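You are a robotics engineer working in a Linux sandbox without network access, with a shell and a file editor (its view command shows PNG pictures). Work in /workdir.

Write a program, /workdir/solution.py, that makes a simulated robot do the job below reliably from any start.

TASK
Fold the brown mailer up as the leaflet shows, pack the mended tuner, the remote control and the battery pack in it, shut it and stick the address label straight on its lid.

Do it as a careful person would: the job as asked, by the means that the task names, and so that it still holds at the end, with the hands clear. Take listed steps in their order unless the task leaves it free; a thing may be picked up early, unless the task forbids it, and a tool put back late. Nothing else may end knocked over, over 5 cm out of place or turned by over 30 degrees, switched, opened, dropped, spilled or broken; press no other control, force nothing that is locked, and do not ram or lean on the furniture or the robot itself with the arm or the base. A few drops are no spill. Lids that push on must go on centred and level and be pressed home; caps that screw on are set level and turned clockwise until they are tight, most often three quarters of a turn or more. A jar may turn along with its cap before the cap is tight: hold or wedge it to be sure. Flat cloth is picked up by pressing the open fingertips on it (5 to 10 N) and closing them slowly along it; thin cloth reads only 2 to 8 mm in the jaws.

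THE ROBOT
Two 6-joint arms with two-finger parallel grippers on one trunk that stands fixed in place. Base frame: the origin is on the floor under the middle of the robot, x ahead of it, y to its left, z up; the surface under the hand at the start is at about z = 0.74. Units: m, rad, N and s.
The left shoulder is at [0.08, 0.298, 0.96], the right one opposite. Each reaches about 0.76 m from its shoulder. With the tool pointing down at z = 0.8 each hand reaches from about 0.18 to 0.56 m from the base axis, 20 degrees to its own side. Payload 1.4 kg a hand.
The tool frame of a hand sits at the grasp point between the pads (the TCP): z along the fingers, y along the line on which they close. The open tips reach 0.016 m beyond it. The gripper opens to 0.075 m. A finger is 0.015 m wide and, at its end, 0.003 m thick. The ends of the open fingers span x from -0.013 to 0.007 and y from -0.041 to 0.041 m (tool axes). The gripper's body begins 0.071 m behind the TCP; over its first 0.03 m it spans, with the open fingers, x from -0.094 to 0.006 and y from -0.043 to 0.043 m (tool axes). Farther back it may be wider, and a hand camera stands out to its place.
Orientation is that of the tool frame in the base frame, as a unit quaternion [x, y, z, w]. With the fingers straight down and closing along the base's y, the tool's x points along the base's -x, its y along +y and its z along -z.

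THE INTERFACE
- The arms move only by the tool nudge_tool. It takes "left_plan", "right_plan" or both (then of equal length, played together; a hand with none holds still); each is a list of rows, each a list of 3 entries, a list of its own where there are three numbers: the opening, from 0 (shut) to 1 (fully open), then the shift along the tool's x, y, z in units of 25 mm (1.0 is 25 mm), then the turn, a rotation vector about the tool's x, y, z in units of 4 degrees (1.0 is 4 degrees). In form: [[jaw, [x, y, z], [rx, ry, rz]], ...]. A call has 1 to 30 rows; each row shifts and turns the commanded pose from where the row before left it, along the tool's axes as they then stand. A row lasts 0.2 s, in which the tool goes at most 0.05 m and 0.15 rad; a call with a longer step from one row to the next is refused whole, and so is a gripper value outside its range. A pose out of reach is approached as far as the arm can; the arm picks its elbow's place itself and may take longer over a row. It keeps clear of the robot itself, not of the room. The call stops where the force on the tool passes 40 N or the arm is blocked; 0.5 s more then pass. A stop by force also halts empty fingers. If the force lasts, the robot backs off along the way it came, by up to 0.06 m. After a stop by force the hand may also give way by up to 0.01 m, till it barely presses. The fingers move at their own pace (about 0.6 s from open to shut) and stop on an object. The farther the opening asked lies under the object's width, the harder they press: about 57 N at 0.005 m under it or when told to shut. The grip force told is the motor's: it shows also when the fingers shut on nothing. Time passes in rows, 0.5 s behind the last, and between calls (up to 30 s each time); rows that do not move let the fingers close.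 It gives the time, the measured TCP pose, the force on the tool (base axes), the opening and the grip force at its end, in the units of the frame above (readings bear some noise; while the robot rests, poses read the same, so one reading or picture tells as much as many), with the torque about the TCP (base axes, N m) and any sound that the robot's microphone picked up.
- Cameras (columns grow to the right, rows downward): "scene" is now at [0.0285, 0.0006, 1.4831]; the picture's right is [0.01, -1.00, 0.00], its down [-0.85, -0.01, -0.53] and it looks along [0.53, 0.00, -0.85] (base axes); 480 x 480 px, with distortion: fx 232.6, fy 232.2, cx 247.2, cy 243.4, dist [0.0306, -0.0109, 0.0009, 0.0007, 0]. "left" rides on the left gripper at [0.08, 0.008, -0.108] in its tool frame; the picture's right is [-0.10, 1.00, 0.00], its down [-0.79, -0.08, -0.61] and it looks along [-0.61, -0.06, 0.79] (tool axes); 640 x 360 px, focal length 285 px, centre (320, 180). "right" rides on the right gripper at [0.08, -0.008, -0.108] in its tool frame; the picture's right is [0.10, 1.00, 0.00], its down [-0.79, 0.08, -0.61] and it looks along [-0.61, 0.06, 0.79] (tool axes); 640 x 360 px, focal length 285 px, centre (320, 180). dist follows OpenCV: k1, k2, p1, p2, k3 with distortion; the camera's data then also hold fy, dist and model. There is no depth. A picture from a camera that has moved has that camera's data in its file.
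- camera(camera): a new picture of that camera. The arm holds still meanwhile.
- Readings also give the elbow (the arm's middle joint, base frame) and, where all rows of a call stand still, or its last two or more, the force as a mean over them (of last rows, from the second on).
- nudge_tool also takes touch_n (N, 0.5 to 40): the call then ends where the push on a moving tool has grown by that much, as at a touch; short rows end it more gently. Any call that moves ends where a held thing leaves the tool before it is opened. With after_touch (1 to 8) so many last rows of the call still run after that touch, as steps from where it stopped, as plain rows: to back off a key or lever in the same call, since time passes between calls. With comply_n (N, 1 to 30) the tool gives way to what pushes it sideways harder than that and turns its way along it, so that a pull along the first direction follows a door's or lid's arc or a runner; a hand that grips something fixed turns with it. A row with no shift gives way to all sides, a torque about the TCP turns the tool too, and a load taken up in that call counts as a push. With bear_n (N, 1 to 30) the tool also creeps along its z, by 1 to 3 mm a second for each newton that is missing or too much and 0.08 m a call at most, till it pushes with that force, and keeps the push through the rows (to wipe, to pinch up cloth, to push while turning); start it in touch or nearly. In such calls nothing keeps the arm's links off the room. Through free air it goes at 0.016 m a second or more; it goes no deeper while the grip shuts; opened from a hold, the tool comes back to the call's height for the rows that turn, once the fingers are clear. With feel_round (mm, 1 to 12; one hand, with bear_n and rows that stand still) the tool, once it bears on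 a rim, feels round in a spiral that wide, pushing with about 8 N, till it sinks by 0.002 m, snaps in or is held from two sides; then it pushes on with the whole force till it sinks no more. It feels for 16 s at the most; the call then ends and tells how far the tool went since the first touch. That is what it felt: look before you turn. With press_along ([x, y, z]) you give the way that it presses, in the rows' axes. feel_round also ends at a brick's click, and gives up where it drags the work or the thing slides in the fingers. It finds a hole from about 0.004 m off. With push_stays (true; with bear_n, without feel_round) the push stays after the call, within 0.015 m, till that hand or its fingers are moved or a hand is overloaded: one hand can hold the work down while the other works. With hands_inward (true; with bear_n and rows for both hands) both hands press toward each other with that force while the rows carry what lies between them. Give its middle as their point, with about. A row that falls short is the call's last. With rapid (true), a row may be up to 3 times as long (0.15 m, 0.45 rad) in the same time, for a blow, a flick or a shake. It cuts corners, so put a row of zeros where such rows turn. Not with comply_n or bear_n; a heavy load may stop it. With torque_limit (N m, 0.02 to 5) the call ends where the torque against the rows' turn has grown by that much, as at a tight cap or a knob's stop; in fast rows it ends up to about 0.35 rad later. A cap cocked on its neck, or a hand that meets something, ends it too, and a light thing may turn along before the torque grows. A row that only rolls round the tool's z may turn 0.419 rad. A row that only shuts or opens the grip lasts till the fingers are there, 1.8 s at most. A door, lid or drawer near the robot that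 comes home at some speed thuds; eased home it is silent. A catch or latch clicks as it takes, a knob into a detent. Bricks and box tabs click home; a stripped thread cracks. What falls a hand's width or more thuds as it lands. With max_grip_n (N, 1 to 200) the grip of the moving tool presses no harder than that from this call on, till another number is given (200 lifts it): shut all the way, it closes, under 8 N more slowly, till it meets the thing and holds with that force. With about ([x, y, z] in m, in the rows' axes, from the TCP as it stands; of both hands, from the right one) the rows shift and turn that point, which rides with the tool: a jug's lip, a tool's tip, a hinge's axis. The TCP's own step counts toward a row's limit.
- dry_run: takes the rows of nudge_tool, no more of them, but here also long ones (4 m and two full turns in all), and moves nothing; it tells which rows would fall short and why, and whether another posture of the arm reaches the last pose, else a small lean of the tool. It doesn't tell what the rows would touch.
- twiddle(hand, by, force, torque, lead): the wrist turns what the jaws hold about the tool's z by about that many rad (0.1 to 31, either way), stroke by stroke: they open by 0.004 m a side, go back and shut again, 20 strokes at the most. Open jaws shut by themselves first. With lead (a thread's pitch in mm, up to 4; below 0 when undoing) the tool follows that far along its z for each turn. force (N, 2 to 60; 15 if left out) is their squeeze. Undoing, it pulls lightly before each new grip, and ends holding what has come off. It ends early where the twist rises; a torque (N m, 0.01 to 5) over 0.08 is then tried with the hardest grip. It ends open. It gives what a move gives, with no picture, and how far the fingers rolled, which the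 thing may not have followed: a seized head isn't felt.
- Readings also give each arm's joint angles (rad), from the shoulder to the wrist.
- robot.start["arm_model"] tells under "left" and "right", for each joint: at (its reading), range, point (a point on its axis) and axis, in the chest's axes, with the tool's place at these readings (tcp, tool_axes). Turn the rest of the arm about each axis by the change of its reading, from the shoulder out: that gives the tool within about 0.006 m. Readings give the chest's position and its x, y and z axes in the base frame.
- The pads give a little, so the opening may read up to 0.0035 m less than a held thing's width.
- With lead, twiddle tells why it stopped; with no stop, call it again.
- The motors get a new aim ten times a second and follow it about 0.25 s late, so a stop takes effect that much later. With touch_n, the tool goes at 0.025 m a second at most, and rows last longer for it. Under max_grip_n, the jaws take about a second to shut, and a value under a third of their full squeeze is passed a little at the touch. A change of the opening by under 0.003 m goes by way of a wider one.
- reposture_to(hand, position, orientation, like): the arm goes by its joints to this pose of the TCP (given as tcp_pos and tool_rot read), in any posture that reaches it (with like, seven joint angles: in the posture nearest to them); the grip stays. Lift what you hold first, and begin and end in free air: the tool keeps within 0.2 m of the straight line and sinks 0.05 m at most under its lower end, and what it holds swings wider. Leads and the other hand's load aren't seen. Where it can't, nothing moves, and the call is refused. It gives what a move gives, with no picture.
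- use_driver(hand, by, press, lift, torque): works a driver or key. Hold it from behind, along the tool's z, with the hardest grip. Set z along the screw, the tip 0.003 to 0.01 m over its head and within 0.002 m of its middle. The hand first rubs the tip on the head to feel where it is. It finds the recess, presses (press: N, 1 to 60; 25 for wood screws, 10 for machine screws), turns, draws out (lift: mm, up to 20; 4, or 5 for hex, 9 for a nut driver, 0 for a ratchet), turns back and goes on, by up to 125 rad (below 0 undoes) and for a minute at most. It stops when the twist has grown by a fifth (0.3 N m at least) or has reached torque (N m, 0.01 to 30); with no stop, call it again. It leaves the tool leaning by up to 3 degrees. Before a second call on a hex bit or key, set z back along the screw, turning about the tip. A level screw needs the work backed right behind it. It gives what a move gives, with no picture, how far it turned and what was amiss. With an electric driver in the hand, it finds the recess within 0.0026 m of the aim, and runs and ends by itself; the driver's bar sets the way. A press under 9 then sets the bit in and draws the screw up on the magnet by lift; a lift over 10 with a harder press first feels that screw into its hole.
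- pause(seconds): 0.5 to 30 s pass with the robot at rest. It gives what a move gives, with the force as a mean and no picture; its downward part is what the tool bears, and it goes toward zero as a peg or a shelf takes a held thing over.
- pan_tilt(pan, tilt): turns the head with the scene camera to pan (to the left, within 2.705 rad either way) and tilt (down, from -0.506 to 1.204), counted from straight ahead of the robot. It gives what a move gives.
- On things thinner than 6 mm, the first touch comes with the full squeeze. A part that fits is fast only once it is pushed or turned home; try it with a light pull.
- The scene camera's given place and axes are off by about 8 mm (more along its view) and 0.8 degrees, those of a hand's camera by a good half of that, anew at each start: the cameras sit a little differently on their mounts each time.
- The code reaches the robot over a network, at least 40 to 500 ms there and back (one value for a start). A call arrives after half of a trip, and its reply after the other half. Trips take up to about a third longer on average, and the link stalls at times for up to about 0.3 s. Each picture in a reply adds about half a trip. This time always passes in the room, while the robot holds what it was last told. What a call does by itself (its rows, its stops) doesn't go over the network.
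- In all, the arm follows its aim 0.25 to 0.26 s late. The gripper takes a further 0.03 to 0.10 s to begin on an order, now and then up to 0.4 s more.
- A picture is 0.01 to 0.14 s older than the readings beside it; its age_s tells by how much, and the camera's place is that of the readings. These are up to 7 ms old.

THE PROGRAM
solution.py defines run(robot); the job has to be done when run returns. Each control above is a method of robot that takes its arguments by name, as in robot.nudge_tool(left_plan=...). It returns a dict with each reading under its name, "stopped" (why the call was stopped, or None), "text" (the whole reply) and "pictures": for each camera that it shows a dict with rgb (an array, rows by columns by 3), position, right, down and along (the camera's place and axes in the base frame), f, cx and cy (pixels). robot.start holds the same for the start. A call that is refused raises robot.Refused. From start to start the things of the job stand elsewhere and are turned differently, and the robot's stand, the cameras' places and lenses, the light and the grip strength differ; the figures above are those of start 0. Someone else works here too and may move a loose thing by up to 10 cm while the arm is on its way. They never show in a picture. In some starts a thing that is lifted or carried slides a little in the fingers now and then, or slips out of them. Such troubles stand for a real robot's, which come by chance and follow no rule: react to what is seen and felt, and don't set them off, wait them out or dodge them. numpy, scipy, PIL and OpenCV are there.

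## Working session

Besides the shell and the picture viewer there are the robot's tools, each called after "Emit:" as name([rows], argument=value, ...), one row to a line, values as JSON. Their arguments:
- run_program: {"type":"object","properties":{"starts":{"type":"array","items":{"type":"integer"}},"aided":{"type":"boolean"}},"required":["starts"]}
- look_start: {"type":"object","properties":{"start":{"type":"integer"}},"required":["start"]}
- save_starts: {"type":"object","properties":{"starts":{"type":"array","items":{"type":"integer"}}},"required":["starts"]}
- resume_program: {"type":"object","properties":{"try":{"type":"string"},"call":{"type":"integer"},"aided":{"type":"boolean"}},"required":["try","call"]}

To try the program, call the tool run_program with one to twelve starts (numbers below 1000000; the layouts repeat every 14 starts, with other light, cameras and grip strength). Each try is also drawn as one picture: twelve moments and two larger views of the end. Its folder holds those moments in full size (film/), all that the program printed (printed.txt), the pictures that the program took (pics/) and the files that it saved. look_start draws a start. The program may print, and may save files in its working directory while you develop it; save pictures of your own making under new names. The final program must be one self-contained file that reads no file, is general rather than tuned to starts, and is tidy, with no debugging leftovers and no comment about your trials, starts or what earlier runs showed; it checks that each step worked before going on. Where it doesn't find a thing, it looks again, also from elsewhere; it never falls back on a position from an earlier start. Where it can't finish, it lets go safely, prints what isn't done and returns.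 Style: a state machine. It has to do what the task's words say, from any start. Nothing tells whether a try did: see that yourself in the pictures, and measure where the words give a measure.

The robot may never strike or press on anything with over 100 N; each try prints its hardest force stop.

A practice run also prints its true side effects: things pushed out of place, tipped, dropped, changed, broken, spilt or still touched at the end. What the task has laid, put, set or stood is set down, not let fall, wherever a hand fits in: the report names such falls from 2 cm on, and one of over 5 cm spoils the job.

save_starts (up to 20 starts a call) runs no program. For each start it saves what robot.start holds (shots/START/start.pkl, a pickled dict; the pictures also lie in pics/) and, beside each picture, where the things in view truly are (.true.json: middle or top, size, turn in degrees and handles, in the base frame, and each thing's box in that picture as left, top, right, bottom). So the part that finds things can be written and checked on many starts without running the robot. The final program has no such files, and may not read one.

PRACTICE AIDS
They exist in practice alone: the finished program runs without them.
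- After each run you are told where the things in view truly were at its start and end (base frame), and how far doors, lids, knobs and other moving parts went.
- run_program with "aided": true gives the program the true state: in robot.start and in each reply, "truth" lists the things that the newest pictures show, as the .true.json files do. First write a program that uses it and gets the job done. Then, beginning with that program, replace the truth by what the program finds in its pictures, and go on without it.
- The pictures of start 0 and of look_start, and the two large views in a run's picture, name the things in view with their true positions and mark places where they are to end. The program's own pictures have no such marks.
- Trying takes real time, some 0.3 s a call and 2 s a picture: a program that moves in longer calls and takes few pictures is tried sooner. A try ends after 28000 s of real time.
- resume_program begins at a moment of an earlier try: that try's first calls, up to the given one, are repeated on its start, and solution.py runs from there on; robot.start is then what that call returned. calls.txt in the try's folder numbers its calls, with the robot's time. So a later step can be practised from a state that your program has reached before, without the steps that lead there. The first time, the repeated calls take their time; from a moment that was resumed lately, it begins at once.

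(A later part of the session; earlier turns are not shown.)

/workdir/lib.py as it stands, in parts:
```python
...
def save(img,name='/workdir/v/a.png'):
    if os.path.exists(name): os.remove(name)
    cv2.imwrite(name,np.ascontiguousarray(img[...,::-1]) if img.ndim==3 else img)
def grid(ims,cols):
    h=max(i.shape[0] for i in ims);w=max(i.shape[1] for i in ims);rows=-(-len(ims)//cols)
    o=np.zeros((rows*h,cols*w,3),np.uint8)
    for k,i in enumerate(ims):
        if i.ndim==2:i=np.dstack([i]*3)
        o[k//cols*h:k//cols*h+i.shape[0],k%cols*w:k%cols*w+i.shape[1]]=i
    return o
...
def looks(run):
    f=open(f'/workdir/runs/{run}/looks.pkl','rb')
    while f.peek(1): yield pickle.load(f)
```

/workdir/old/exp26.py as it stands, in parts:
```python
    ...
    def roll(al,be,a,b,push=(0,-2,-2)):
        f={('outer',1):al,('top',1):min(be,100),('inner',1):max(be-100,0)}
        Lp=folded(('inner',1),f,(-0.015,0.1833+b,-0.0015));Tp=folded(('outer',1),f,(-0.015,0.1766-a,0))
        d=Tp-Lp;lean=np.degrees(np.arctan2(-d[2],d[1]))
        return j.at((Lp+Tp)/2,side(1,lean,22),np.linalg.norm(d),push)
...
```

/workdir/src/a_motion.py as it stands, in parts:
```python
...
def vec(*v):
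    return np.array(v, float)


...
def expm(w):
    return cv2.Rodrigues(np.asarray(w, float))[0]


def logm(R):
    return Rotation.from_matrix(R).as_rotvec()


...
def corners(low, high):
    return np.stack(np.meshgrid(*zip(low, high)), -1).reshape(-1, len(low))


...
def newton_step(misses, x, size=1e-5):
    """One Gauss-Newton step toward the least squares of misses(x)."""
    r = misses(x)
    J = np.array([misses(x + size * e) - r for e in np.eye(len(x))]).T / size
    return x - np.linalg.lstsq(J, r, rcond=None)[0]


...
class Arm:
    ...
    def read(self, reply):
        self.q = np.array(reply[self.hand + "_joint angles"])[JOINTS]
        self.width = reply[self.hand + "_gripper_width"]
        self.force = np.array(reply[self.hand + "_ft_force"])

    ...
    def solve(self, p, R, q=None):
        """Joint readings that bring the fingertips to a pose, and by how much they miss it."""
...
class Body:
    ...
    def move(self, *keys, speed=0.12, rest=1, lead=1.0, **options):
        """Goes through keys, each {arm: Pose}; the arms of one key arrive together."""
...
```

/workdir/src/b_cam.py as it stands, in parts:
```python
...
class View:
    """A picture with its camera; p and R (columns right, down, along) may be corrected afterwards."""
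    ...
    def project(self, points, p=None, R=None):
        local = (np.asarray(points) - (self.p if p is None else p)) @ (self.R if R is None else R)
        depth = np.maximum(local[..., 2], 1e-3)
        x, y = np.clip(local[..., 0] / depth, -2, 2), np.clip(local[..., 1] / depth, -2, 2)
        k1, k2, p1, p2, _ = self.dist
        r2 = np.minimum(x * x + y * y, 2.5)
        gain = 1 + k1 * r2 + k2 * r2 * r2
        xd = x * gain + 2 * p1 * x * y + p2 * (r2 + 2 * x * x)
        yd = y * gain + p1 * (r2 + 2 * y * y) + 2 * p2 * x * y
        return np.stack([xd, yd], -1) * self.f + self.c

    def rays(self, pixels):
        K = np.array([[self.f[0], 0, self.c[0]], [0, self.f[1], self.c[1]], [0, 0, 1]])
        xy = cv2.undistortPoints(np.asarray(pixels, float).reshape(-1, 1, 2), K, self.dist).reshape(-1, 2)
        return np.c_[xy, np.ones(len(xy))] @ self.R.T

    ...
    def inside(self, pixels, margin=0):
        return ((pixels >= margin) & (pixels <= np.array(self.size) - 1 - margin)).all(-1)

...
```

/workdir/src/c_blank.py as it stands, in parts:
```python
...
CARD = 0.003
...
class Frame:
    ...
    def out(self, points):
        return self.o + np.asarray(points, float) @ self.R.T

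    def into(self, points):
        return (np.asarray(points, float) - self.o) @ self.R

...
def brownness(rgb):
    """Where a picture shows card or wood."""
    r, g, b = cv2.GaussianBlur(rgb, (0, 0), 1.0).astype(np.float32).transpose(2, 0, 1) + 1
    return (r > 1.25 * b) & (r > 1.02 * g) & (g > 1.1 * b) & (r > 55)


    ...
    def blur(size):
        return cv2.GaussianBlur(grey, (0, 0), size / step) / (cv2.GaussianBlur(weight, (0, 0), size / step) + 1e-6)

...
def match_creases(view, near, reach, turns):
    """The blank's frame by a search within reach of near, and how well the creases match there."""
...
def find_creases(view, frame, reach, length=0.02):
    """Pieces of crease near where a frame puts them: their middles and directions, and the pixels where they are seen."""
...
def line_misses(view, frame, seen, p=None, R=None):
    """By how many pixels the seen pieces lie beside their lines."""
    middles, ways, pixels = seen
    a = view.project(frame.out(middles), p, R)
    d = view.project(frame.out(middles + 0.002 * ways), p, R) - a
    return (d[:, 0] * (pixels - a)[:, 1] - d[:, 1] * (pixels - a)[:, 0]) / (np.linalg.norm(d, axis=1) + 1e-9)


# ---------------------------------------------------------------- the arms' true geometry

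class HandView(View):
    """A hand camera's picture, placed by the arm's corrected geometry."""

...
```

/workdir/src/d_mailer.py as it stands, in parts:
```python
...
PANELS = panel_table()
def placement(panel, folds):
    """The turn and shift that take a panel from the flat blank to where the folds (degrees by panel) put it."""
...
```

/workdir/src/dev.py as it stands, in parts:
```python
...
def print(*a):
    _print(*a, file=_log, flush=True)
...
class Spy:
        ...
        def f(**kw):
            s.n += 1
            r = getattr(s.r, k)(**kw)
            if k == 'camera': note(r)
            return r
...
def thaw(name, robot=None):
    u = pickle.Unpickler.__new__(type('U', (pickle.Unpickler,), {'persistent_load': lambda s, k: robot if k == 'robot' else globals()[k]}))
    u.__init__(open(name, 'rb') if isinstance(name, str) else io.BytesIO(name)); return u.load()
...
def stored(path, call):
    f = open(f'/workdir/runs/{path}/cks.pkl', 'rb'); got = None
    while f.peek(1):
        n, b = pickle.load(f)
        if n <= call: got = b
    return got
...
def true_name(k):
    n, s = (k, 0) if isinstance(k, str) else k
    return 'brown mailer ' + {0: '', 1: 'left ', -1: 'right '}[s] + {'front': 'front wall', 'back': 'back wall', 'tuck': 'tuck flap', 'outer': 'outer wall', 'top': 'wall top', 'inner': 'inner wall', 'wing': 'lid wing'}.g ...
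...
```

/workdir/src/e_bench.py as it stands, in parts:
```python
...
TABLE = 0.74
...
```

View /workdir/v/a.png

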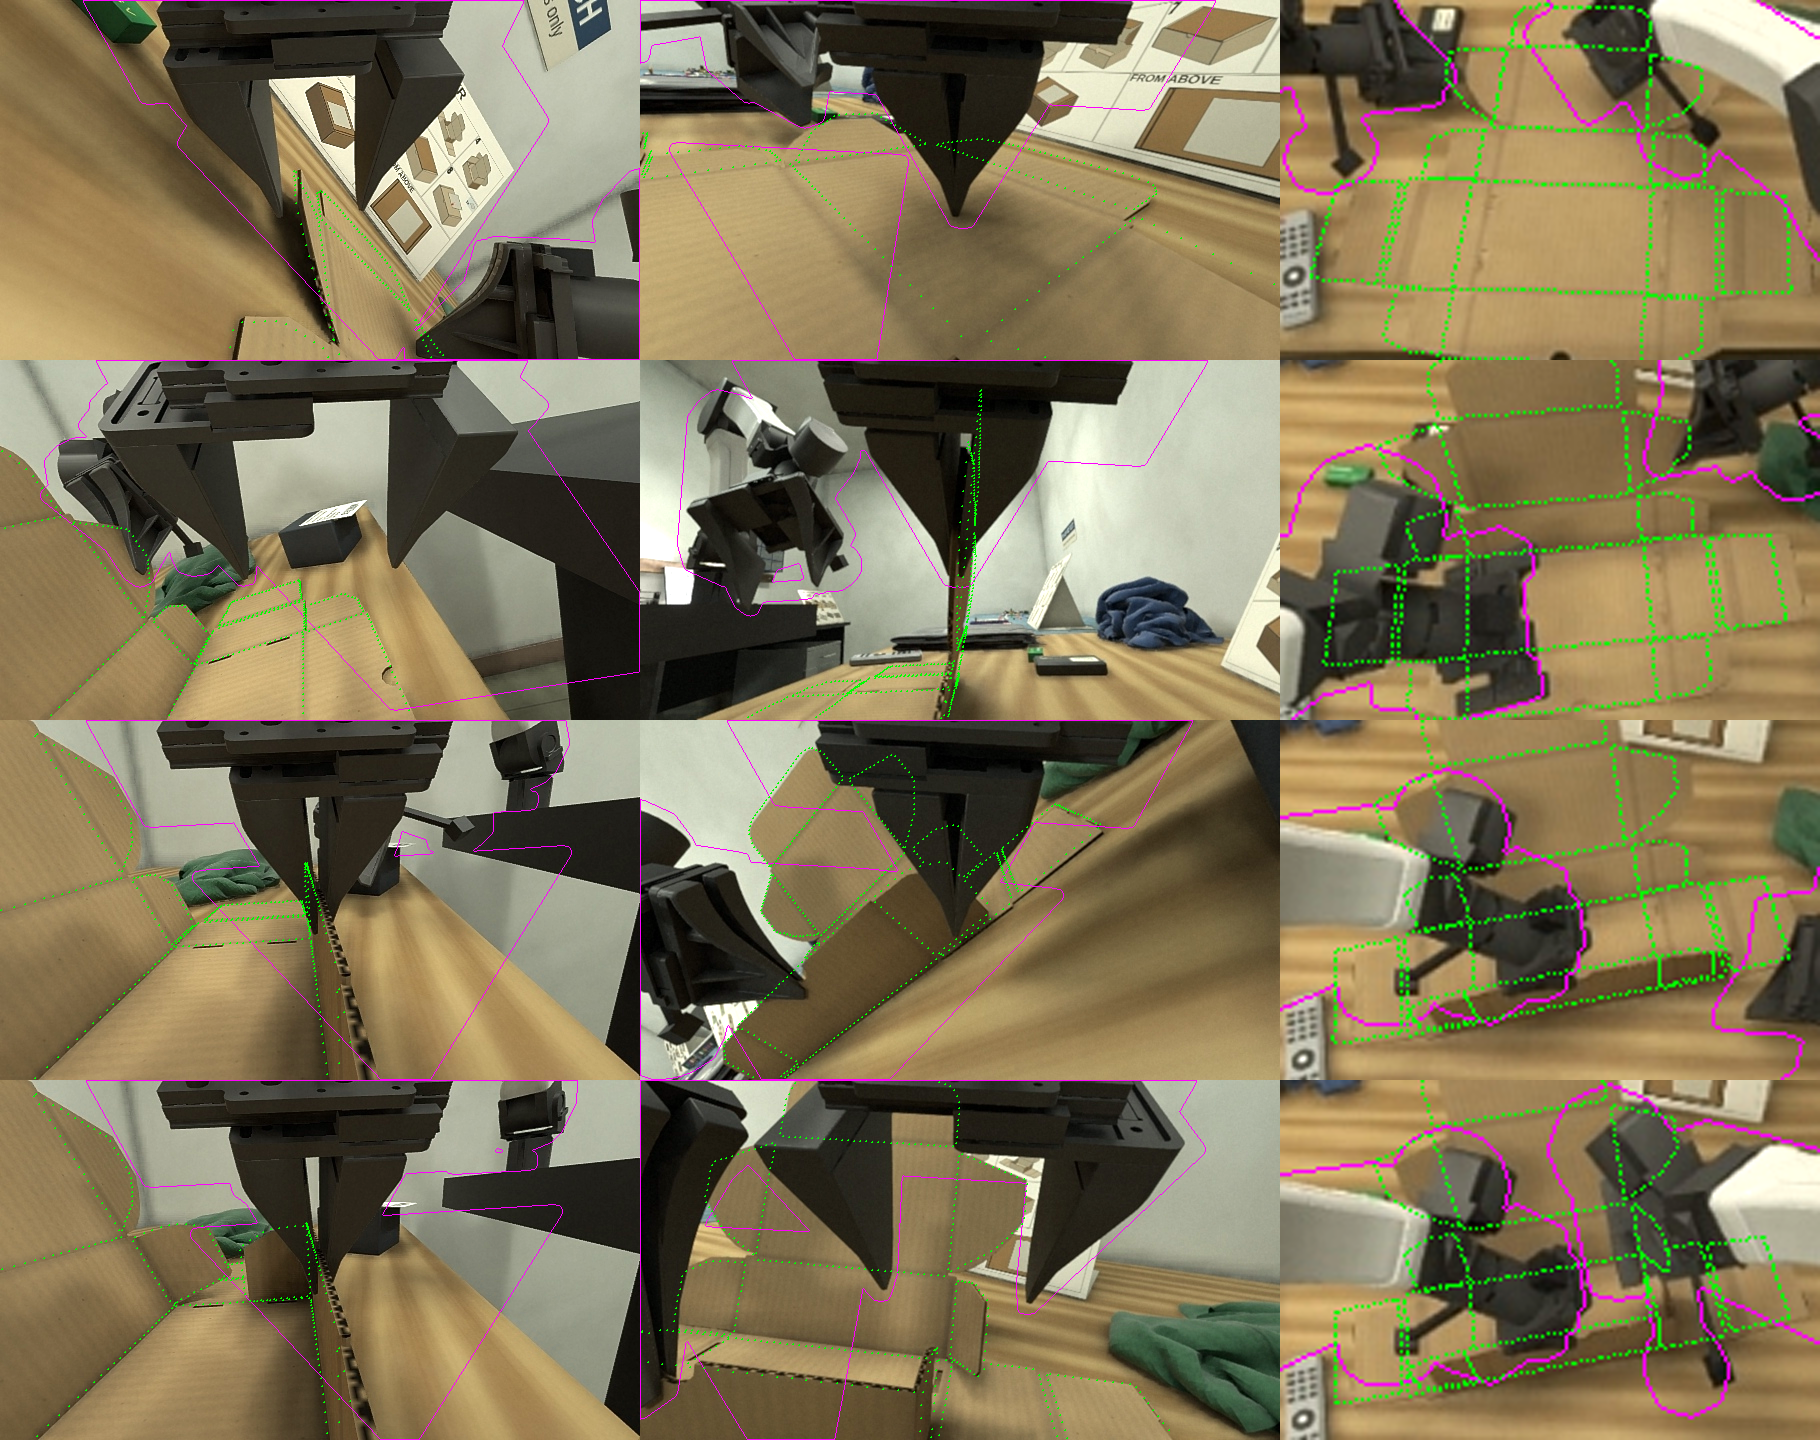

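```bash
cd /workdir; sed -i 's|np.clip(local\[..., 0\] / depth, -2, 2), np.clip(local\[..., 1\] / depth, -2, 2)|np.clip(local[..., 0] / depth, -50, 50), np.clip(local[..., 1] / depth, -50, 50)|' src/b_cam.py
python3 - <<'E'
s=open('/workdir/src/b_cam.py').read()
a=s.index("        k1, k2, p1, p2, _ = self.dist"); b=s.index("    def rays")
s=s[:a]+'''        if self.dist.any():
            k1, k2, p1, p2, _ = self.dist
            r2 = np.minimum(x * x + y * y, 2.5)
            gain = 1 + r2 * (k1 + k2 * r2) + 2 * (p1 * y + p2 * x)
            x, y = x * gain + p2 * r2, y * gain + p1 * r2
        return np.stack([x * self.f[0] + self.c[0], y * self.f[1] + self.c[1]], -1)

'''+s[b:]
open('/workdir/src/b_cam.py','w').write(s)
E
cat > src/d_track.py <<'E'


# ---------------------------------------------------------------- following the mailer by its edges

SLAB = corners((0.0, -0.4, 0.88), (0.152, 0.4, 0.892))  # the beam that carries the arms
HINGED = list(PANELS)[1:]
DIRECTIONS = 12


def hangs_on(panel, hinge):
    return panel is not None and (panel == hinge or hangs_on(PANELS[panel][0], hinge))


def edge_table(spacing=0.007):
    """Points along each panel's outline, each with the piece of outline that it stands for; a hinge counts once."""
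    table = {}
    for name in HINGED:
        outline = PANELS[name][3]
        hinges = [(hinge, axis) for parent, hinge, axis, _ in PANELS.values() if parent == name]
        pieces = []
        for a, b in zip(outline, np.roll(outline, -1, 0)):
            n = int(np.linalg.norm(b - a) / spacing)
            if n > 1 and not any(np.linalg.norm(np.cross((a + b) / 2 - hinge, axis)) < 1e-4 for hinge, axis in hinges):
                pieces += [(a + (b - a) * (i + 0.5) / n, (b - a) / n) for i in range(n)]
        table[name] = np.array(pieces)
    return table


def edge_filter(angle):
    """An even and an odd filter for an edge of one direction, as one complex kernel."""
    y, x = np.mgrid[-5:6, -5:6]
    along, across = x * np.cos(angle) + y * np.sin(angle), y * np.cos(angle) - x * np.sin(angle)
    window, wave = np.exp(-0.5 * ((along / 3.5) ** 2 + (across / 1.2) ** 2)), np.exp(1.3j * across)
    return (window * (wave - np.average(wave, weights=window)) / window.sum()).astype(np.complex64)


EDGES = edge_table()
EDGE_TURNS_ON = np.array([[hangs_on(name, hinge) for hinge in HINGED] for name in HINGED for _ in EDGES[name]])
EDGE_FILTERS = [edge_filter(np.pi * k / DIRECTIONS) for k in range(DIRECTIONS)]


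def grown(mask, radius):
    return cv2.dilate(mask.astype(np.uint8), cv2.getStructuringElement(cv2.MORPH_ELLIPSE, (2 * radius + 1,) * 2)) > 0


def silhouette(view, parts):
    """Where convex parts lie in a picture."""
    mask = np.zeros(view.rgb.shape[:2], np.uint8)
    for part in parts:
        ahead = part[(part - view.p) @ view.R[:, 2] > 0.02]
        if len(ahead) > 2:
            cv2.fillConvexPoly(mask, cv2.convexHull(view.project(ahead).round().astype(np.int32)), 1)
    return mask > 0


class Shape:
    """The edges of the mailer with given folds, in its own axes."""

    def __init__(self, folds):
        self.placed = {name: placement(name, folds) for name in PANELS}
        edges = np.concatenate([EDGES[name] @ self.placed[name][0].T + [self.placed[name][1], np.zeros(3)] for name in HINGED])
        self.points, self.pieces = edges[:, 0], edges[:, 1]

    def seen_from(self, eye, which):
        """The numbers of those among the edge points that no panel hides."""
        points = self.points[which]
        rays = (eye - points) / np.linalg.norm(eye - points, axis=1, keepdims=True)
        hidden = np.zeros(len(points), bool)
        for name, (R, t) in self.placed.items():
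            starts, ways, outline = (points - t) @ R, rays @ R, PANELS[name][3]
            distance = (CARD / 2 - starts[:, 2]) / (ways[:, 2] + 1e-9)
            inward = np.diff(outline, axis=0, append=outline[:1])[:, [1, 0, 2]] * [-1, 1, 0]
            sides = (starts + distance[:, None] * ways) @ inward.T > (outline * inward).sum(1)
            hidden |= (distance > 0.002) & (sides.all(1) | ~sides.any(1))
        return np.flatnonzero(which)[~hidden]

    def motions(self, k):
        """How edge points move for a millimetre along u and v, and for a degree of yaw and of each fold."""
        axes = np.array([Z] + [self.placed[name][0] @ PANELS[name][2] for name in HINGED])
        pivots = np.array([np.zeros(3)] + [self.placed[name][0] @ PANELS[name][1] + self.placed[name][1] for name in HINGED])
        turns = np.cross(np.radians(axes), self.points[k, None] - pivots) * np.c_[np.ones(len(k)), EDGE_TURNS_ON[k]][..., None]
        return np.concatenate([np.broadcast_to([0.001 * X, 0.001 * Y], (len(k), 2, 3)), turns], 1)


class EdgeMap:
    """How much each pixel of a picture speaks for an edge of card in each direction."""

    def __init__(self, view):
        self.view, self.scale = view, 0.5 if isinstance(view, HandView) else 1.0

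        def small(image):
            return cv2.resize(image.astype(np.float32), None, fx=self.scale, fy=self.scale, interpolation=cv2.INTER_AREA)

        grey = np.log(small(view.rgb) @ np.float32([0.3, 0.4, 0.3]) + 20)
        energy = np.array([cv2.filter2D(grey, -1, f.real.copy()) ** 2 + cv2.filter2D(grey, -1, f.imag.copy()) ** 2 for f in EDGE_FILTERS])
        self.open = ~grown(small(view.robot) > 0.3, 3)
        self.open[:2] = self.open[-2:] = self.open[:, :2] = self.open[:, -2:] = False
        card = grown(small(brownness(view.rgb) | (view.rgb.max(-1) < 70)) > 0.5, 2)
        self.strength = energy / (cv2.dilate(energy.max(0), np.ones((3, 3))) + FAINT ** 2) * (self.open & card)
        self.votes = np.array([cv2.GaussianBlur(s, (0, 0), BLUR) - BACK * cv2.blur(s, (15, 15)) for s in self.strength]) - self.open * np.where(card, ABSENT, 0.3).astype(np.float32)

    def pixels(self, points):
        return (self.view.project(points) + 0.5) * self.scale - 0.5

    def trace(self, frame, shape, which):
        """The edge points in view: their numbers, pixels, directions (rad) and weights."""
        k = shape.seen_from(frame.into(self.view.p), which)
        pixels = self.pixels(frame.out(shape.points[k]))
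        piece = self.pixels(frame.out(shape.points[k] + shape.pieces[k])) - pixels
        near = self.view.inside(pixels / self.scale, -40) & ((frame.out(shape.points[k]) - self.view.p) @ self.view.R[:, 2] > 0.06)
        return k[near], pixels[near], np.arctan2(piece[near, 1], piece[near, 0]), np.minimum(np.linalg.norm(piece[near], axis=1) / 3, 1)

    def at(self, layers, pixels, angles):
        x, y = [np.clip(pixels[..., i] + 0.5, 0, n - 1).astype(int) for i, n in enumerate(self.open.shape[::-1])]
        return layers[np.rint(angles * DIRECTIONS / np.pi).astype(int) % len(layers), y, x]

    def score(self, frame, shape, which, moves):
        """The votes for some of the edges, for each move (mm along u and v, degrees) of the mailer from a frame."""
        k, _, angles, weights = self.trace(frame, shape, which)
        turns, index = np.unique(moves[:, 2], return_inverse=True)
        turned = np.array([Frame(frame.o, frame.yaw + turn).out(shape.points[k]) for turn in turns], np.float32)
        shifts = (0.001 * moves[:, :2] @ frame.R.T[:2]).astype(np.float32)
        return self.at(self.votes, self.pixels(turned[index] + shifts[:, None]), angles) @ weights


FAINT, BLUR, BACK, ABSENT = 0.008, 1.0, 0.7, 0.03


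def moved(frame, move):
    return Frame(frame.out([0.001 * move[0], 0.001 * move[1], 0]), frame.yaw + move[2])


def search_mailer(maps, frame, folds, loose):
    """Tries places near a frame and, for the best ones, all angles of the loose folds, given as {panel: degrees either way}."""
    def turning_on(hinges):
        return EDGE_TURNS_ON[:, [HINGED.index(hinge) for hinge in hinges]].any(1)

    def score(trial, which):
        shape = Shape({**folds, **trial})
        return sum(edges.score(frame, shape, which, moves) for edges in maps)

    moves = np.mgrid[-21:22:3, -18:19:3, -9:10:1.5].reshape(3, -1).T
    sparse = np.arange(len(EDGE_TURNS_ON)) % 2 == 0
    total = 2 * score({}, ~turning_on(loose) & sparse) - PRIOR * np.linalg.norm(moves / [10, 10, 5], axis=1)
    best = np.argsort(-total)[:60]
    moves, total, folds = moves[best], total[best], dict(folds)
    for hinge, reach in loose.items():
        angles = folds[hinge] + np.linspace(-reach, reach, 17)
        scores = np.array([score({hinge: angle}, turning_on([hinge])) - abs(angle - folds[hinge]) / reach for angle in angles])
        total = total + scores.max(0)
        folds[hinge] = angles[scores[:, total.argmax()].argmax()]
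    return moved(frame, moves[total.argmax()]), folds


def fit_mailer(maps, frame, folds):
    """Draws place and folds to the nearest edges seen. Gives them, and the share of the edges in view that were found."""
    offsets = np.arange(-3, 4)
    spread = np.r_[6, 6, 3, np.full(len(HINGED), FOLD_SPREAD), np.full(2 * len(maps), VIEW_SPREAD)]
    state, n = np.zeros(len(spread)), 3 + len(HINGED)

    def result():
        return moved(frame, state[:3]), {name: folds[name] + change for name, change in zip(HINGED, state[3:n])}

    for reach in (2.5, 1.5, 1.2):
        place, shape = result()[0], Shape(result()[1])
        rows, misses, weights, in_view = [], [], [], 1e-6
        for i, edges in enumerate(maps):
            k, pixels, angles, weight = edges.trace(place, shape, np.ones(len(shape.points), bool))
            across = np.c_[-np.sin(angles), np.cos(angles)]
            J = np.zeros((len(k), len(state)))
            J[:, :n] = ((edges.pixels(place.out(shape.points[k, None] + shape.motions(k))) - pixels[:, None]) * across[:, None]).sum(-1)
            J[:, n + 2 * i:n + 2 * i + 2] = across
            pixels = pixels + state[n + 2 * i:n + 2 * i + 2]
            found = edges.at(edges.strength, pixels[:, None] + offsets[:, None] * across[:, None], angles[:, None]) * np.exp(-0.15 * (offsets / reach) ** 2)
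            rows.append(J)
            misses.append(found ** 3 @ offsets / ((found ** 3).sum(1) + 1e-9) + J @ state)
            weights.append(weight * found.max(1) ** 2)
            in_view += weight @ edges.at(edges.open[None], pixels, angles)
        J, misses, weights = map(np.concatenate, (rows, misses, weights))
        for _ in range(4):
            fitting = weights / (1 + (1.5 * (J @ state - misses) / reach) ** 4)
            state = np.linalg.solve(J.T * fitting @ J + NOISE * np.diag(spread ** -2.0), J.T * fitting @ misses)
    return *result(), fitting.sum() / in_view


PRIOR, FOLD_SPREAD, VIEW_SPREAD, NOISE = 1.5, 3.0, 0.5, 4.0
E
cat > tv.py <<'E'
from lib import *
import lib
def load(b):
    j,views,loose,tr=thaw(b)
    parts=[SLAB]+j.left.parts()+j.right.parts()
    for v in views:
        v.rgb=cv2.imdecode(v.rgb,1); v.robot=grown(silhouette(v,parts),8 if isinstance(v,HandView) else 3)&(v.rgb[...,0].astype(int)-v.rgb[...,2]<38)
    return j,views,loose,tr
def truth(j,tr):
    t=tr['brown mailer'];f=dict(j.folds)
    for k in f:
        if true_name(k) in tr: f[k]=tr[true_name(k)]['now']
    B=Frame([*t['centre'][:2],TABLE],t['yaw']+90)
    return B,f
def draw(v,B,f,col=(0,255,0),im=None):
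    if im is None:
        im=np.clip(v.rgb*1.25,0,255).astype(np.uint8);im[v.robot]//=2
    S=Shape(f);p=S.points[S.seen_from(B.into(v.p),np.ones(len(S.points),bool))];uv=v.project(B.out(p));uv=uv[v.inside(uv,2)].round().astype(int)
    im[uv[:,1],uv[:,0]]=col
    if isinstance(v,HandView): im[uv[:,1]+1,uv[:,0]]=col;im[uv[:,1],uv[:,0]+1]=col;im[uv[:,1]+1,uv[:,0]+1]=col
    return im
def row(views,ims,B):
    c=views[2].project(B.out((0.04,0,0.05))).astype(int)
    return np.hstack([ims[0][::-1,::-1],ims[1][::-1,::-1],cv2.resize(ims[2][c[1]-60:c[1]+60,c[0]-90:c[0]+90],None,fx=3,fy=3,interpolation=cv2.INTER_CUBIC)])
E
cat > /tmp/t.py <<'E'
import sys; sys.path.insert(0,'/workdir')
from tv import *
rows=[];L=list(looks('083_start9'))
for i in (1,8,28):
    j,views,loose,tr=load(L[i][2]);B,f=truth(j,tr)
    t=time.time();M=[EdgeMap(v) for v in views];print(time.time()-t)
    ims=[]
    for m,v in zip(M,views):
        h=np.dstack([m.strength.argmax(0)*15,np.full(m.open.shape,255),m.strength.max(0)*255]).astype(np.uint8)
        ims.append(cv2.resize(cv2.cvtColor(h,cv2.COLOR_HSV2RGB),v.size,interpolation=cv2.INTER_NEAREST))
    rows.append(row(views,ims,B))
save(np.vstack(rows))
E
python3 /tmp/t.py
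```

```text
0.1845533847808838
0.16584491729736328
0.11498045921325684
```

View /workdir/v/a.png

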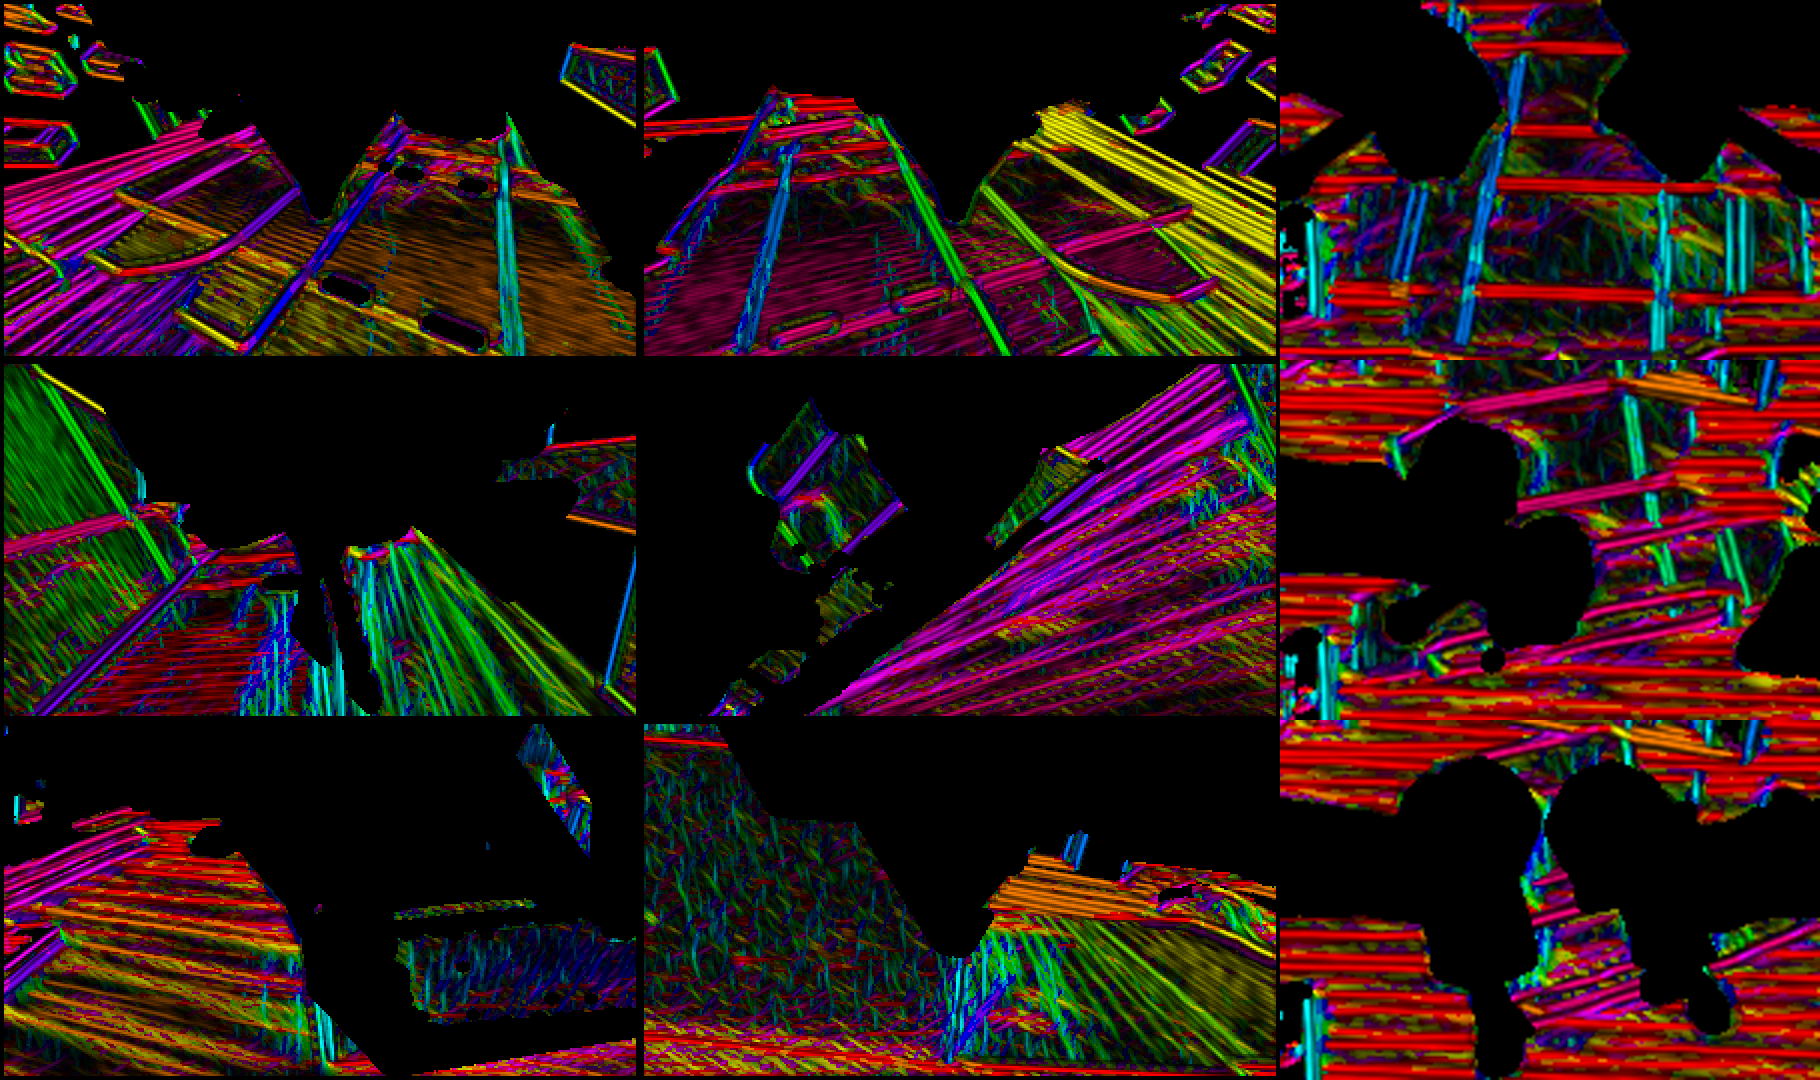

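```bash
cd /workdir; ls runs/083_start9/pics | head -4; python3 - <<'E'
s=open('/workdir/src/d_track.py').read()
s=s.replace("        if len(ahead) > 2:\n","        if len(ahead) > 2 and np.linalg.norm(part - view.p, axis=1).min() > 0.04:\n")
open('/workdir/src/d_track.py','w').write(s)
s=open('/workdir/src/c_blank.py').read()
s=s.replace('''

# ---------------------------------------------------------------- the arms' true geometry
''','''

def fit_scene_camera(view, seen_at, frame):
    """The true place and axes of a camera that sees the blank at one frame while it lies at another."""
    def camera(x):
        return view.p + view.R @ x[:3], expm(x[3:]) @ view.R

    seen = find_creases(view, seen_at, 0.01)
    x, weights = np.zeros(6), 1.0
    for scale in (3.0, 1.0, 0.6, 0.6):
        x = newton_step(lambda x: np.r_[weights * line_misses(view, frame, seen, *camera(x)), x / vec(0.005, 0.005, 0.009, 0.01, 0.01, 0.01)], x)
        weights = 2 / np.sqrt(1 + (line_misses(view, frame, seen, *camera(x)) / scale) ** 4)
    return camera(x)


# ---------------------------------------------------------------- the arms' true geometry
''')
open('/workdir/src/c_blank.py','w').write(s)
E
cat >> tv.py <<'E'
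def scene_cal(run):
    p=sorted(lib._g.glob(f'/workdir/runs/{run}/pics/*_scene.png'))[1]
    d=json.load(open(p[:-3]+'json'));d['rgb']=cv2.imread(p)[...,::-1];v=View(d)
    B=thaw(next(looks(run))[2])[0].box
    at,_=match_creases(v,B,0.04,np.arange(-3,3.1,1))
    return v,B,fit_scene_camera(v,at,B),at
E
cat > /tmp/t.py <<'E'
import sys; sys.path.insert(0,'/workdir')
from tv import *
for r in sorted(lib._g.glob('/workdir/runs/08[0-3]*')):
    r=r.split('/')[-1];v,B,(p,R),at=scene_cal(r);seen=find_creases(v,at,0.01)
    j=thaw(next(looks(r))[2])[0]
    print(r,len(list(looks(r))),len(seen[0]),np.median(abs(line_misses(v,B,seen,p,R))).round(2),((p-v.p)*1e3).round(),np.degrees(logm(R@v.R.T)).round(1),'bias',(j.bias[0]*1e3).round(1),round(j.bias[1]-90,1))
E
cat runs/083_start9/pics/000_scene.json | head -c 600; python3 /tmp/t.py
```

```text
000_left.json
000_left.png
000_right.json
000_right.png
{"position": [0.0267, 0.0114, 1.4821], "right": [0.1551, -0.9879, 0.0], "down": [-0.8444, -0.1325, -0.519], "along": [0.5128, 0.0805, -0.8548], "f": 244.8, "cx": 247.2, "cy": 243.4, "fy": 244.4, "dist": [0.0306, -0.0109, 0.0009, 0.0007, 0], "model": "radial", "age_s": 0.041}080_start0 11 88 0.13 [ 2. -7. 10.] [-1.  -0.3  1.5] bias [ 4.5 -2. ] 3.0
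080_start5 17 91 0.08 [-12.   4.  15.] [ 0.5 -0.2  0.3] bias [-2.1 -0.4] 0.1
080_start6 37 86 0.1 [ 2. -2.  1.] [-0.3  0.   0.2] bias [-2.5  0.2] 0.1
080_start9 26 88 0.09 [1. 7. 0.] [ 1.2  0.1 -0.1] bias [-2.6  1.1] -0.4
081_start0 26 90 0.13 [-0. -4. 11.] [-0.6 -0.1  0.9] bias [ 1.5 -2.4] 3.3
081_start10 26 91 0.09 [-4. -2.  5.] [ 0.2 -0.1 -0.2] bias [-2.1 -1.1] 0.2
081_start12 18 87 0.14 [  9.   1. -13.] [ 0.1 -0.6  0.7] bias [-2.5  0. ] -0.4
081_start5 18 90 0.07 [-12.   4.  15.] [ 0.4 -0.2  0.3] bias [-2.3 -0.7] 0.2
081_start6 39 87 0.11 [ 3. -3.  0.] [-0.4 -0.   0.5] bias [-1.8 -0.4] 0.4
081_start9 38 87 0.1 [1. 6. 0.] [ 1.2  0.1 -0.1] bias [-2.6  1. ] -0.4
082_start0 18 88 0.13 [ 2. -9. 10.] [-1.  -0.3  1.7] bias [ 3.5 -2.5] 2.2
082_start10 16 90 0.1 [-4. -2.  5.] [ 0.2 -0.1 -0.2] bias [-1.9 -1. ] 0.3
082_start12 16 86 0.14 [  9.   1. -12.] [ 0.2 -0.6  0.5] bias [-1.8 -0. ] -0.8
082_start5 16 90 0.09 [-12.   4.  15.] [ 0.4 -0.2  0.4] bias [-1.8 -0.4] 0.2
082_start9 14 88 0.08 [-0.  7.  1.] [ 1.3  0.2 -0.3] bias [-3.3  1. ] -0.6
083_start0 40 88 0.15 [ 3. -8.  9.] [-1.1 -0.4  1.8] bias [ 4.6 -1.6] 3.3
083_start12 30 85 0.13 [  9.   1. -13.] [ 0.1 -0.6  0.8] bias [-2.6 -0.1] -0.4
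083_start5 28 90 0.08 [-12.   4.  14.] [ 0.5 -0.2  0.2] bias [-1.8 -0.3] 0.0
083_start9 41 87 0.09 [0. 7. 0.] [ 1.3  0.1 -0.2] bias [-3.   1.1] -0.5
```

```bash
cd /workdir; head -34 runs/083_start0/calls.txt | cut -c1-60 | paste - - - ; ls runs/083_start0/pics | grep png | head -18 | paste -sd' '; cat >> tv.py <<'E'
def cal_views(run):
    calls=[int(l.split()[0].strip('.:')) for l in open(f'/workdir/runs/{run}/calls.txt') if 'camera' in l and l.split()[0].strip('.:').isdigit()]
    pics=sorted(lib._g.glob(f'/workdir/runs/{run}/pics/*.png'))[3:]
    j=thaw(next(looks(run))[2])[0];views=[]
    for n,p in list(zip(calls,pics))[1:13]:
        d=json.load(open(p[:-3]+'json'));d['rgb']=cv2.imread(p)[...,::-1].copy();h=p.split('_')[-1][:-4]
        v=HandView(d,thaw(stored(run,n))[0].arms[h]);v.arm=j.arms[h];v.place();views.append(v)
    return j,views
E
cat > /tmp/t.py <<'E'
import sys; sys.path.insert(0,'/workdir')
from tv import *
j,views=cal_views('083_start0');ims=[]
for a in j.both: print(np.degrees(a.offset).round(1),(a.errors[6:12]*1e3).round(1),np.degrees(a.errors[12:]).round(1))
for v in views:
    v.seen=find_creases(v,j.box,0.01);print(len(v.seen[0]),np.median(abs(line_misses(v,j.box,v.seen))).round(1),end=' | ')
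    v.robot=np.zeros((360,640),bool);im=draw(v,j.box,j.folds)
    for x,y in v.seen[2]: cv2.circle(im,(int(x),int(y)),3,(255,0,0),-1)
    ims.append(cv2.resize(im[::-1,::-1],None,fx=0.75,fy=0.75,interpolation=cv2.INTER_AREA))
save(grid(ims,3))
E
python3 /tmp/t.py
```

```text
1 1.1 s pan_tilt	2 4.1 s nudge_tool	3 4.2 s camera
4 10.1 s nudge_tool	5 10.2 s camera	6 14.3 s nudge_tool
7 14.3 s camera	8 16.8 s nudge_tool	9 16.8 s camera
10 21.0 s nudge_tool	11 21.1 s camera	12 24.6 s nudge_tool
13 24.6 s camera	14 26.7 s nudge_tool	15 26.8 s camera
16 30.6 s nudge_tool	17 34.5 s nudge_tool	18 34.5 s camera
19 38.6 s nudge_tool	20 38.6 s camera	21 41.1 s nudge_tool
22 41.1 s camera	23 45.4 s nudge_tool	24 45.5 s camera
25 49.2 s nudge_tool	26 49.3 s camera	27 52.2 s nudge_tool
28 52.3 s camera	29 57.6 s nudge_tool	30 58.2 s camera
31 61.9 s nudge_tool	32 62.0 s camera	33 62.1 s camera
34 62.3 s camera		
000_left.png 000_right.png 000_scene.png 003_scene.png 006_left.png 008_left.png 011_left.png 013_left.png 016_left.png 018_left.png 022_right.png 025_right.png 027_right.png 030_right.png 032_right.png 035_right.png 038_scene.png 040_left.png
[-1.4  0.1  0.6 -0.9  1.   0.2] [ 1.3  1.4  0.5  1.8 -3.9 -6. ] [ 0.4  0.2 -0.1]
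[-0.5  0.3  0.6 -4.   1.9 -1.6] [-1.3 -1.3  1.2  7.5  1.6 -2.5] [ 0.3 -1.1  0.5]
33 0.6 | 38 1.1 | 32 0.7 | 26 0.9 | 33 0.9 | 38 0.7 | 52 4.4 | 36 1.3 | 13 10.9 | 30 1.8 | 16 3.5 | 26 8.4 | 
```

View /workdir/v/a.png

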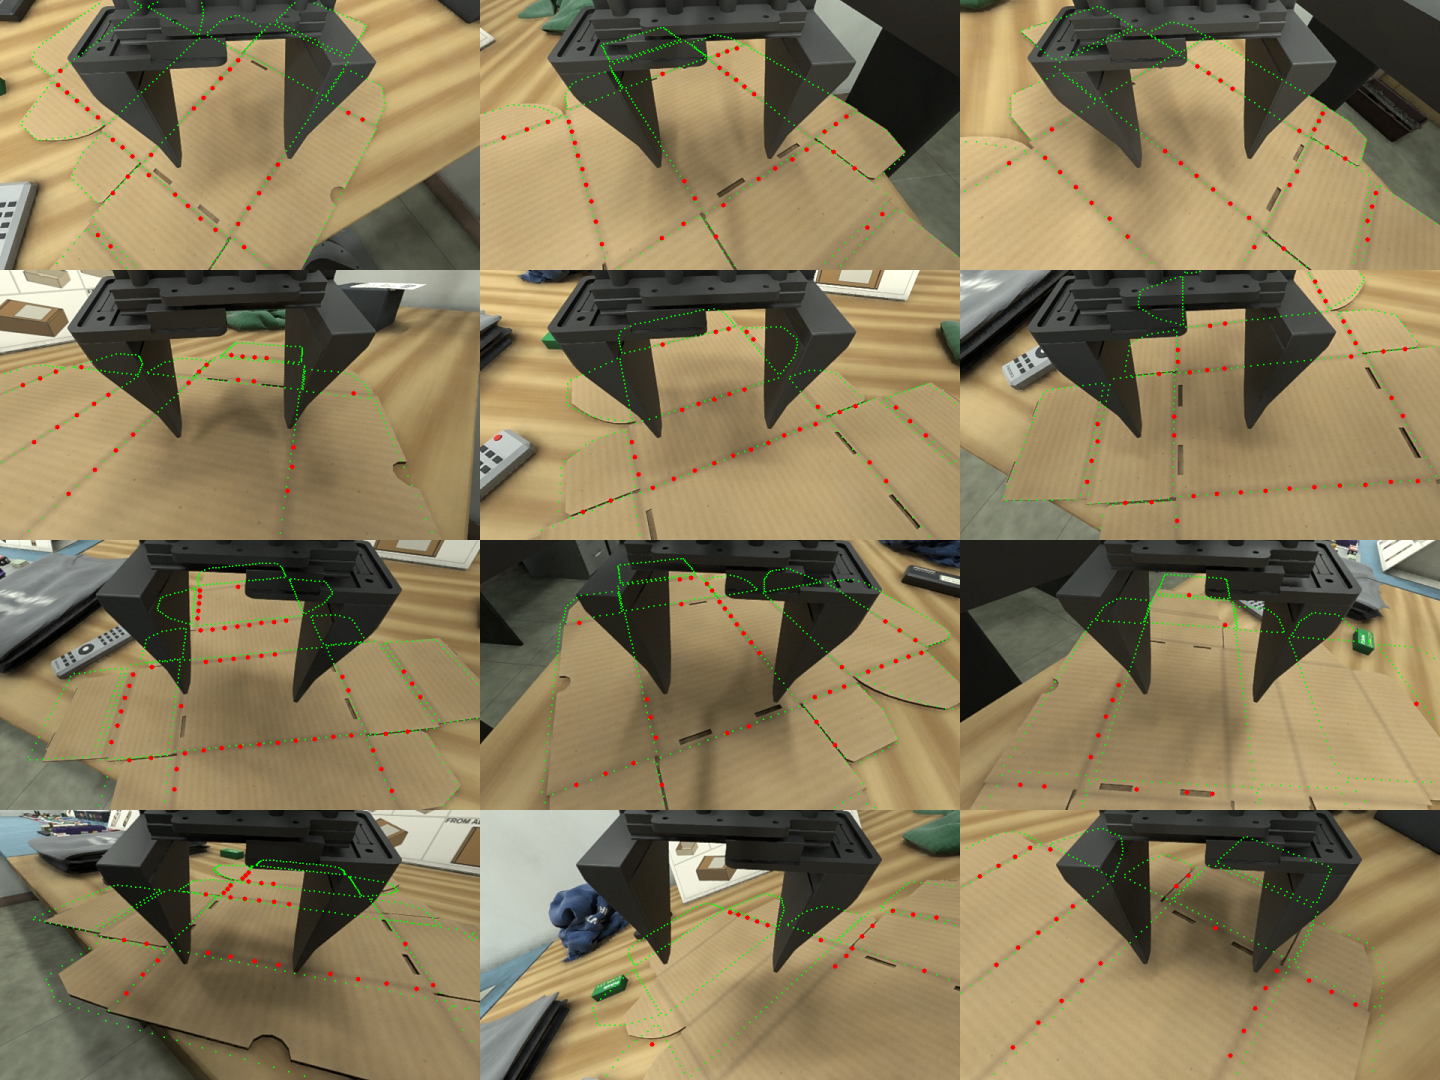

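```bash
cd /workdir; head -28 runs/083_start0/log.txt | cut -c1-120
```

```text
## survey call 0 t 0
#4 measure_arms+11: (385,107)y27  | le(-3,0,-3)F(-2,3,0)
#6 measure_arms+11: (385,107)y27  | le(-2,1,-2)F(2,-3,-1)
#8 measure_arms+11: (385,107)y27  | le(0,0,-1)F(-2,4,0)
#10 measure_arms+11: (385,107)y27  | le(-2,2,-2)F(1,-2,-2)
#12 measure_arms+11: (385,107)y27  | le(-1,1,-2)F(-4,3,0)
#14 measure_arms+11: (385,107)y27  | le(-2,1,0)F(2,-2,-1)
#16 measure_arms+21: (385,107)y27  | le(-2,0,-2)F(1,-1,-2)
   !! miss right 21 [50 65 35 82 84 31]
#17 measure_arms+11: (385,107)y27  | re(-5,2,0)F(2,0,1)
#19 measure_arms+11: (385,107)y27  | re(0,-1,-4)F(8,3,0)
   !! miss right 33 [ 47  75  24  82  87 -68]
#21 measure_arms+11: (385,107)y27  | re(-19,-5,15)F(3,0,-1)
#23 measure_arms+11: (385,108)y26  | re(-10,-3,-10)F(0,0,-2)
   !! miss right 39 [47 75 24 65 89 62]
#25 measure_arms+11: (385,108)y26  | re(-3,-1,10)F(3,1,0)
   !! miss right 18 [39 77 24 82 83 72]
#27 measure_arms+11: (385,108)y26  | re(-6,-2,-18)F(-1,0,0)
   !! miss right 25 [-27   7 100  77  89 -11]
#29 measure_arms+21: (385,108)y26  | re(-4,2,-1)F(-2,3,-2)
## square_blank call 30 t 58
#31 drag+12: (385,108)y26  | le(2,0,-1)F(-3,2,0) re(-3,1,-4)F(-5,-1,1)
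#35 drag+14: (385,108)y26  | le(-5,5,-3)F(0,0,2) re(-6,1,-9)F(-1,0,1)
#36 drag+15: (385,108)y26  | le(-2,3,2)F(0,1,11) re(-1,0,-1)F(0,1,6)
#37 drag+16: (375,17)y7  | le(7,3,3)F(-1,7,8) re(-4,-2,-2)F(3,1,2)
#38 catch_up+6: (375,17)y7  | le(7,3,3)F(0,6,9) re(-3,-1,-2)F(3,1,2)
#39 catch_up+6: (375,17)y7  | le(6,2,3)F(2,7,9) re(-3,-1,-2)F(3,0,2)
#40 catch_up+6: (375,17)y7  | le(4,0,3)F(1,7,10) re(-3,-1,-2)F(2,1,2)
```

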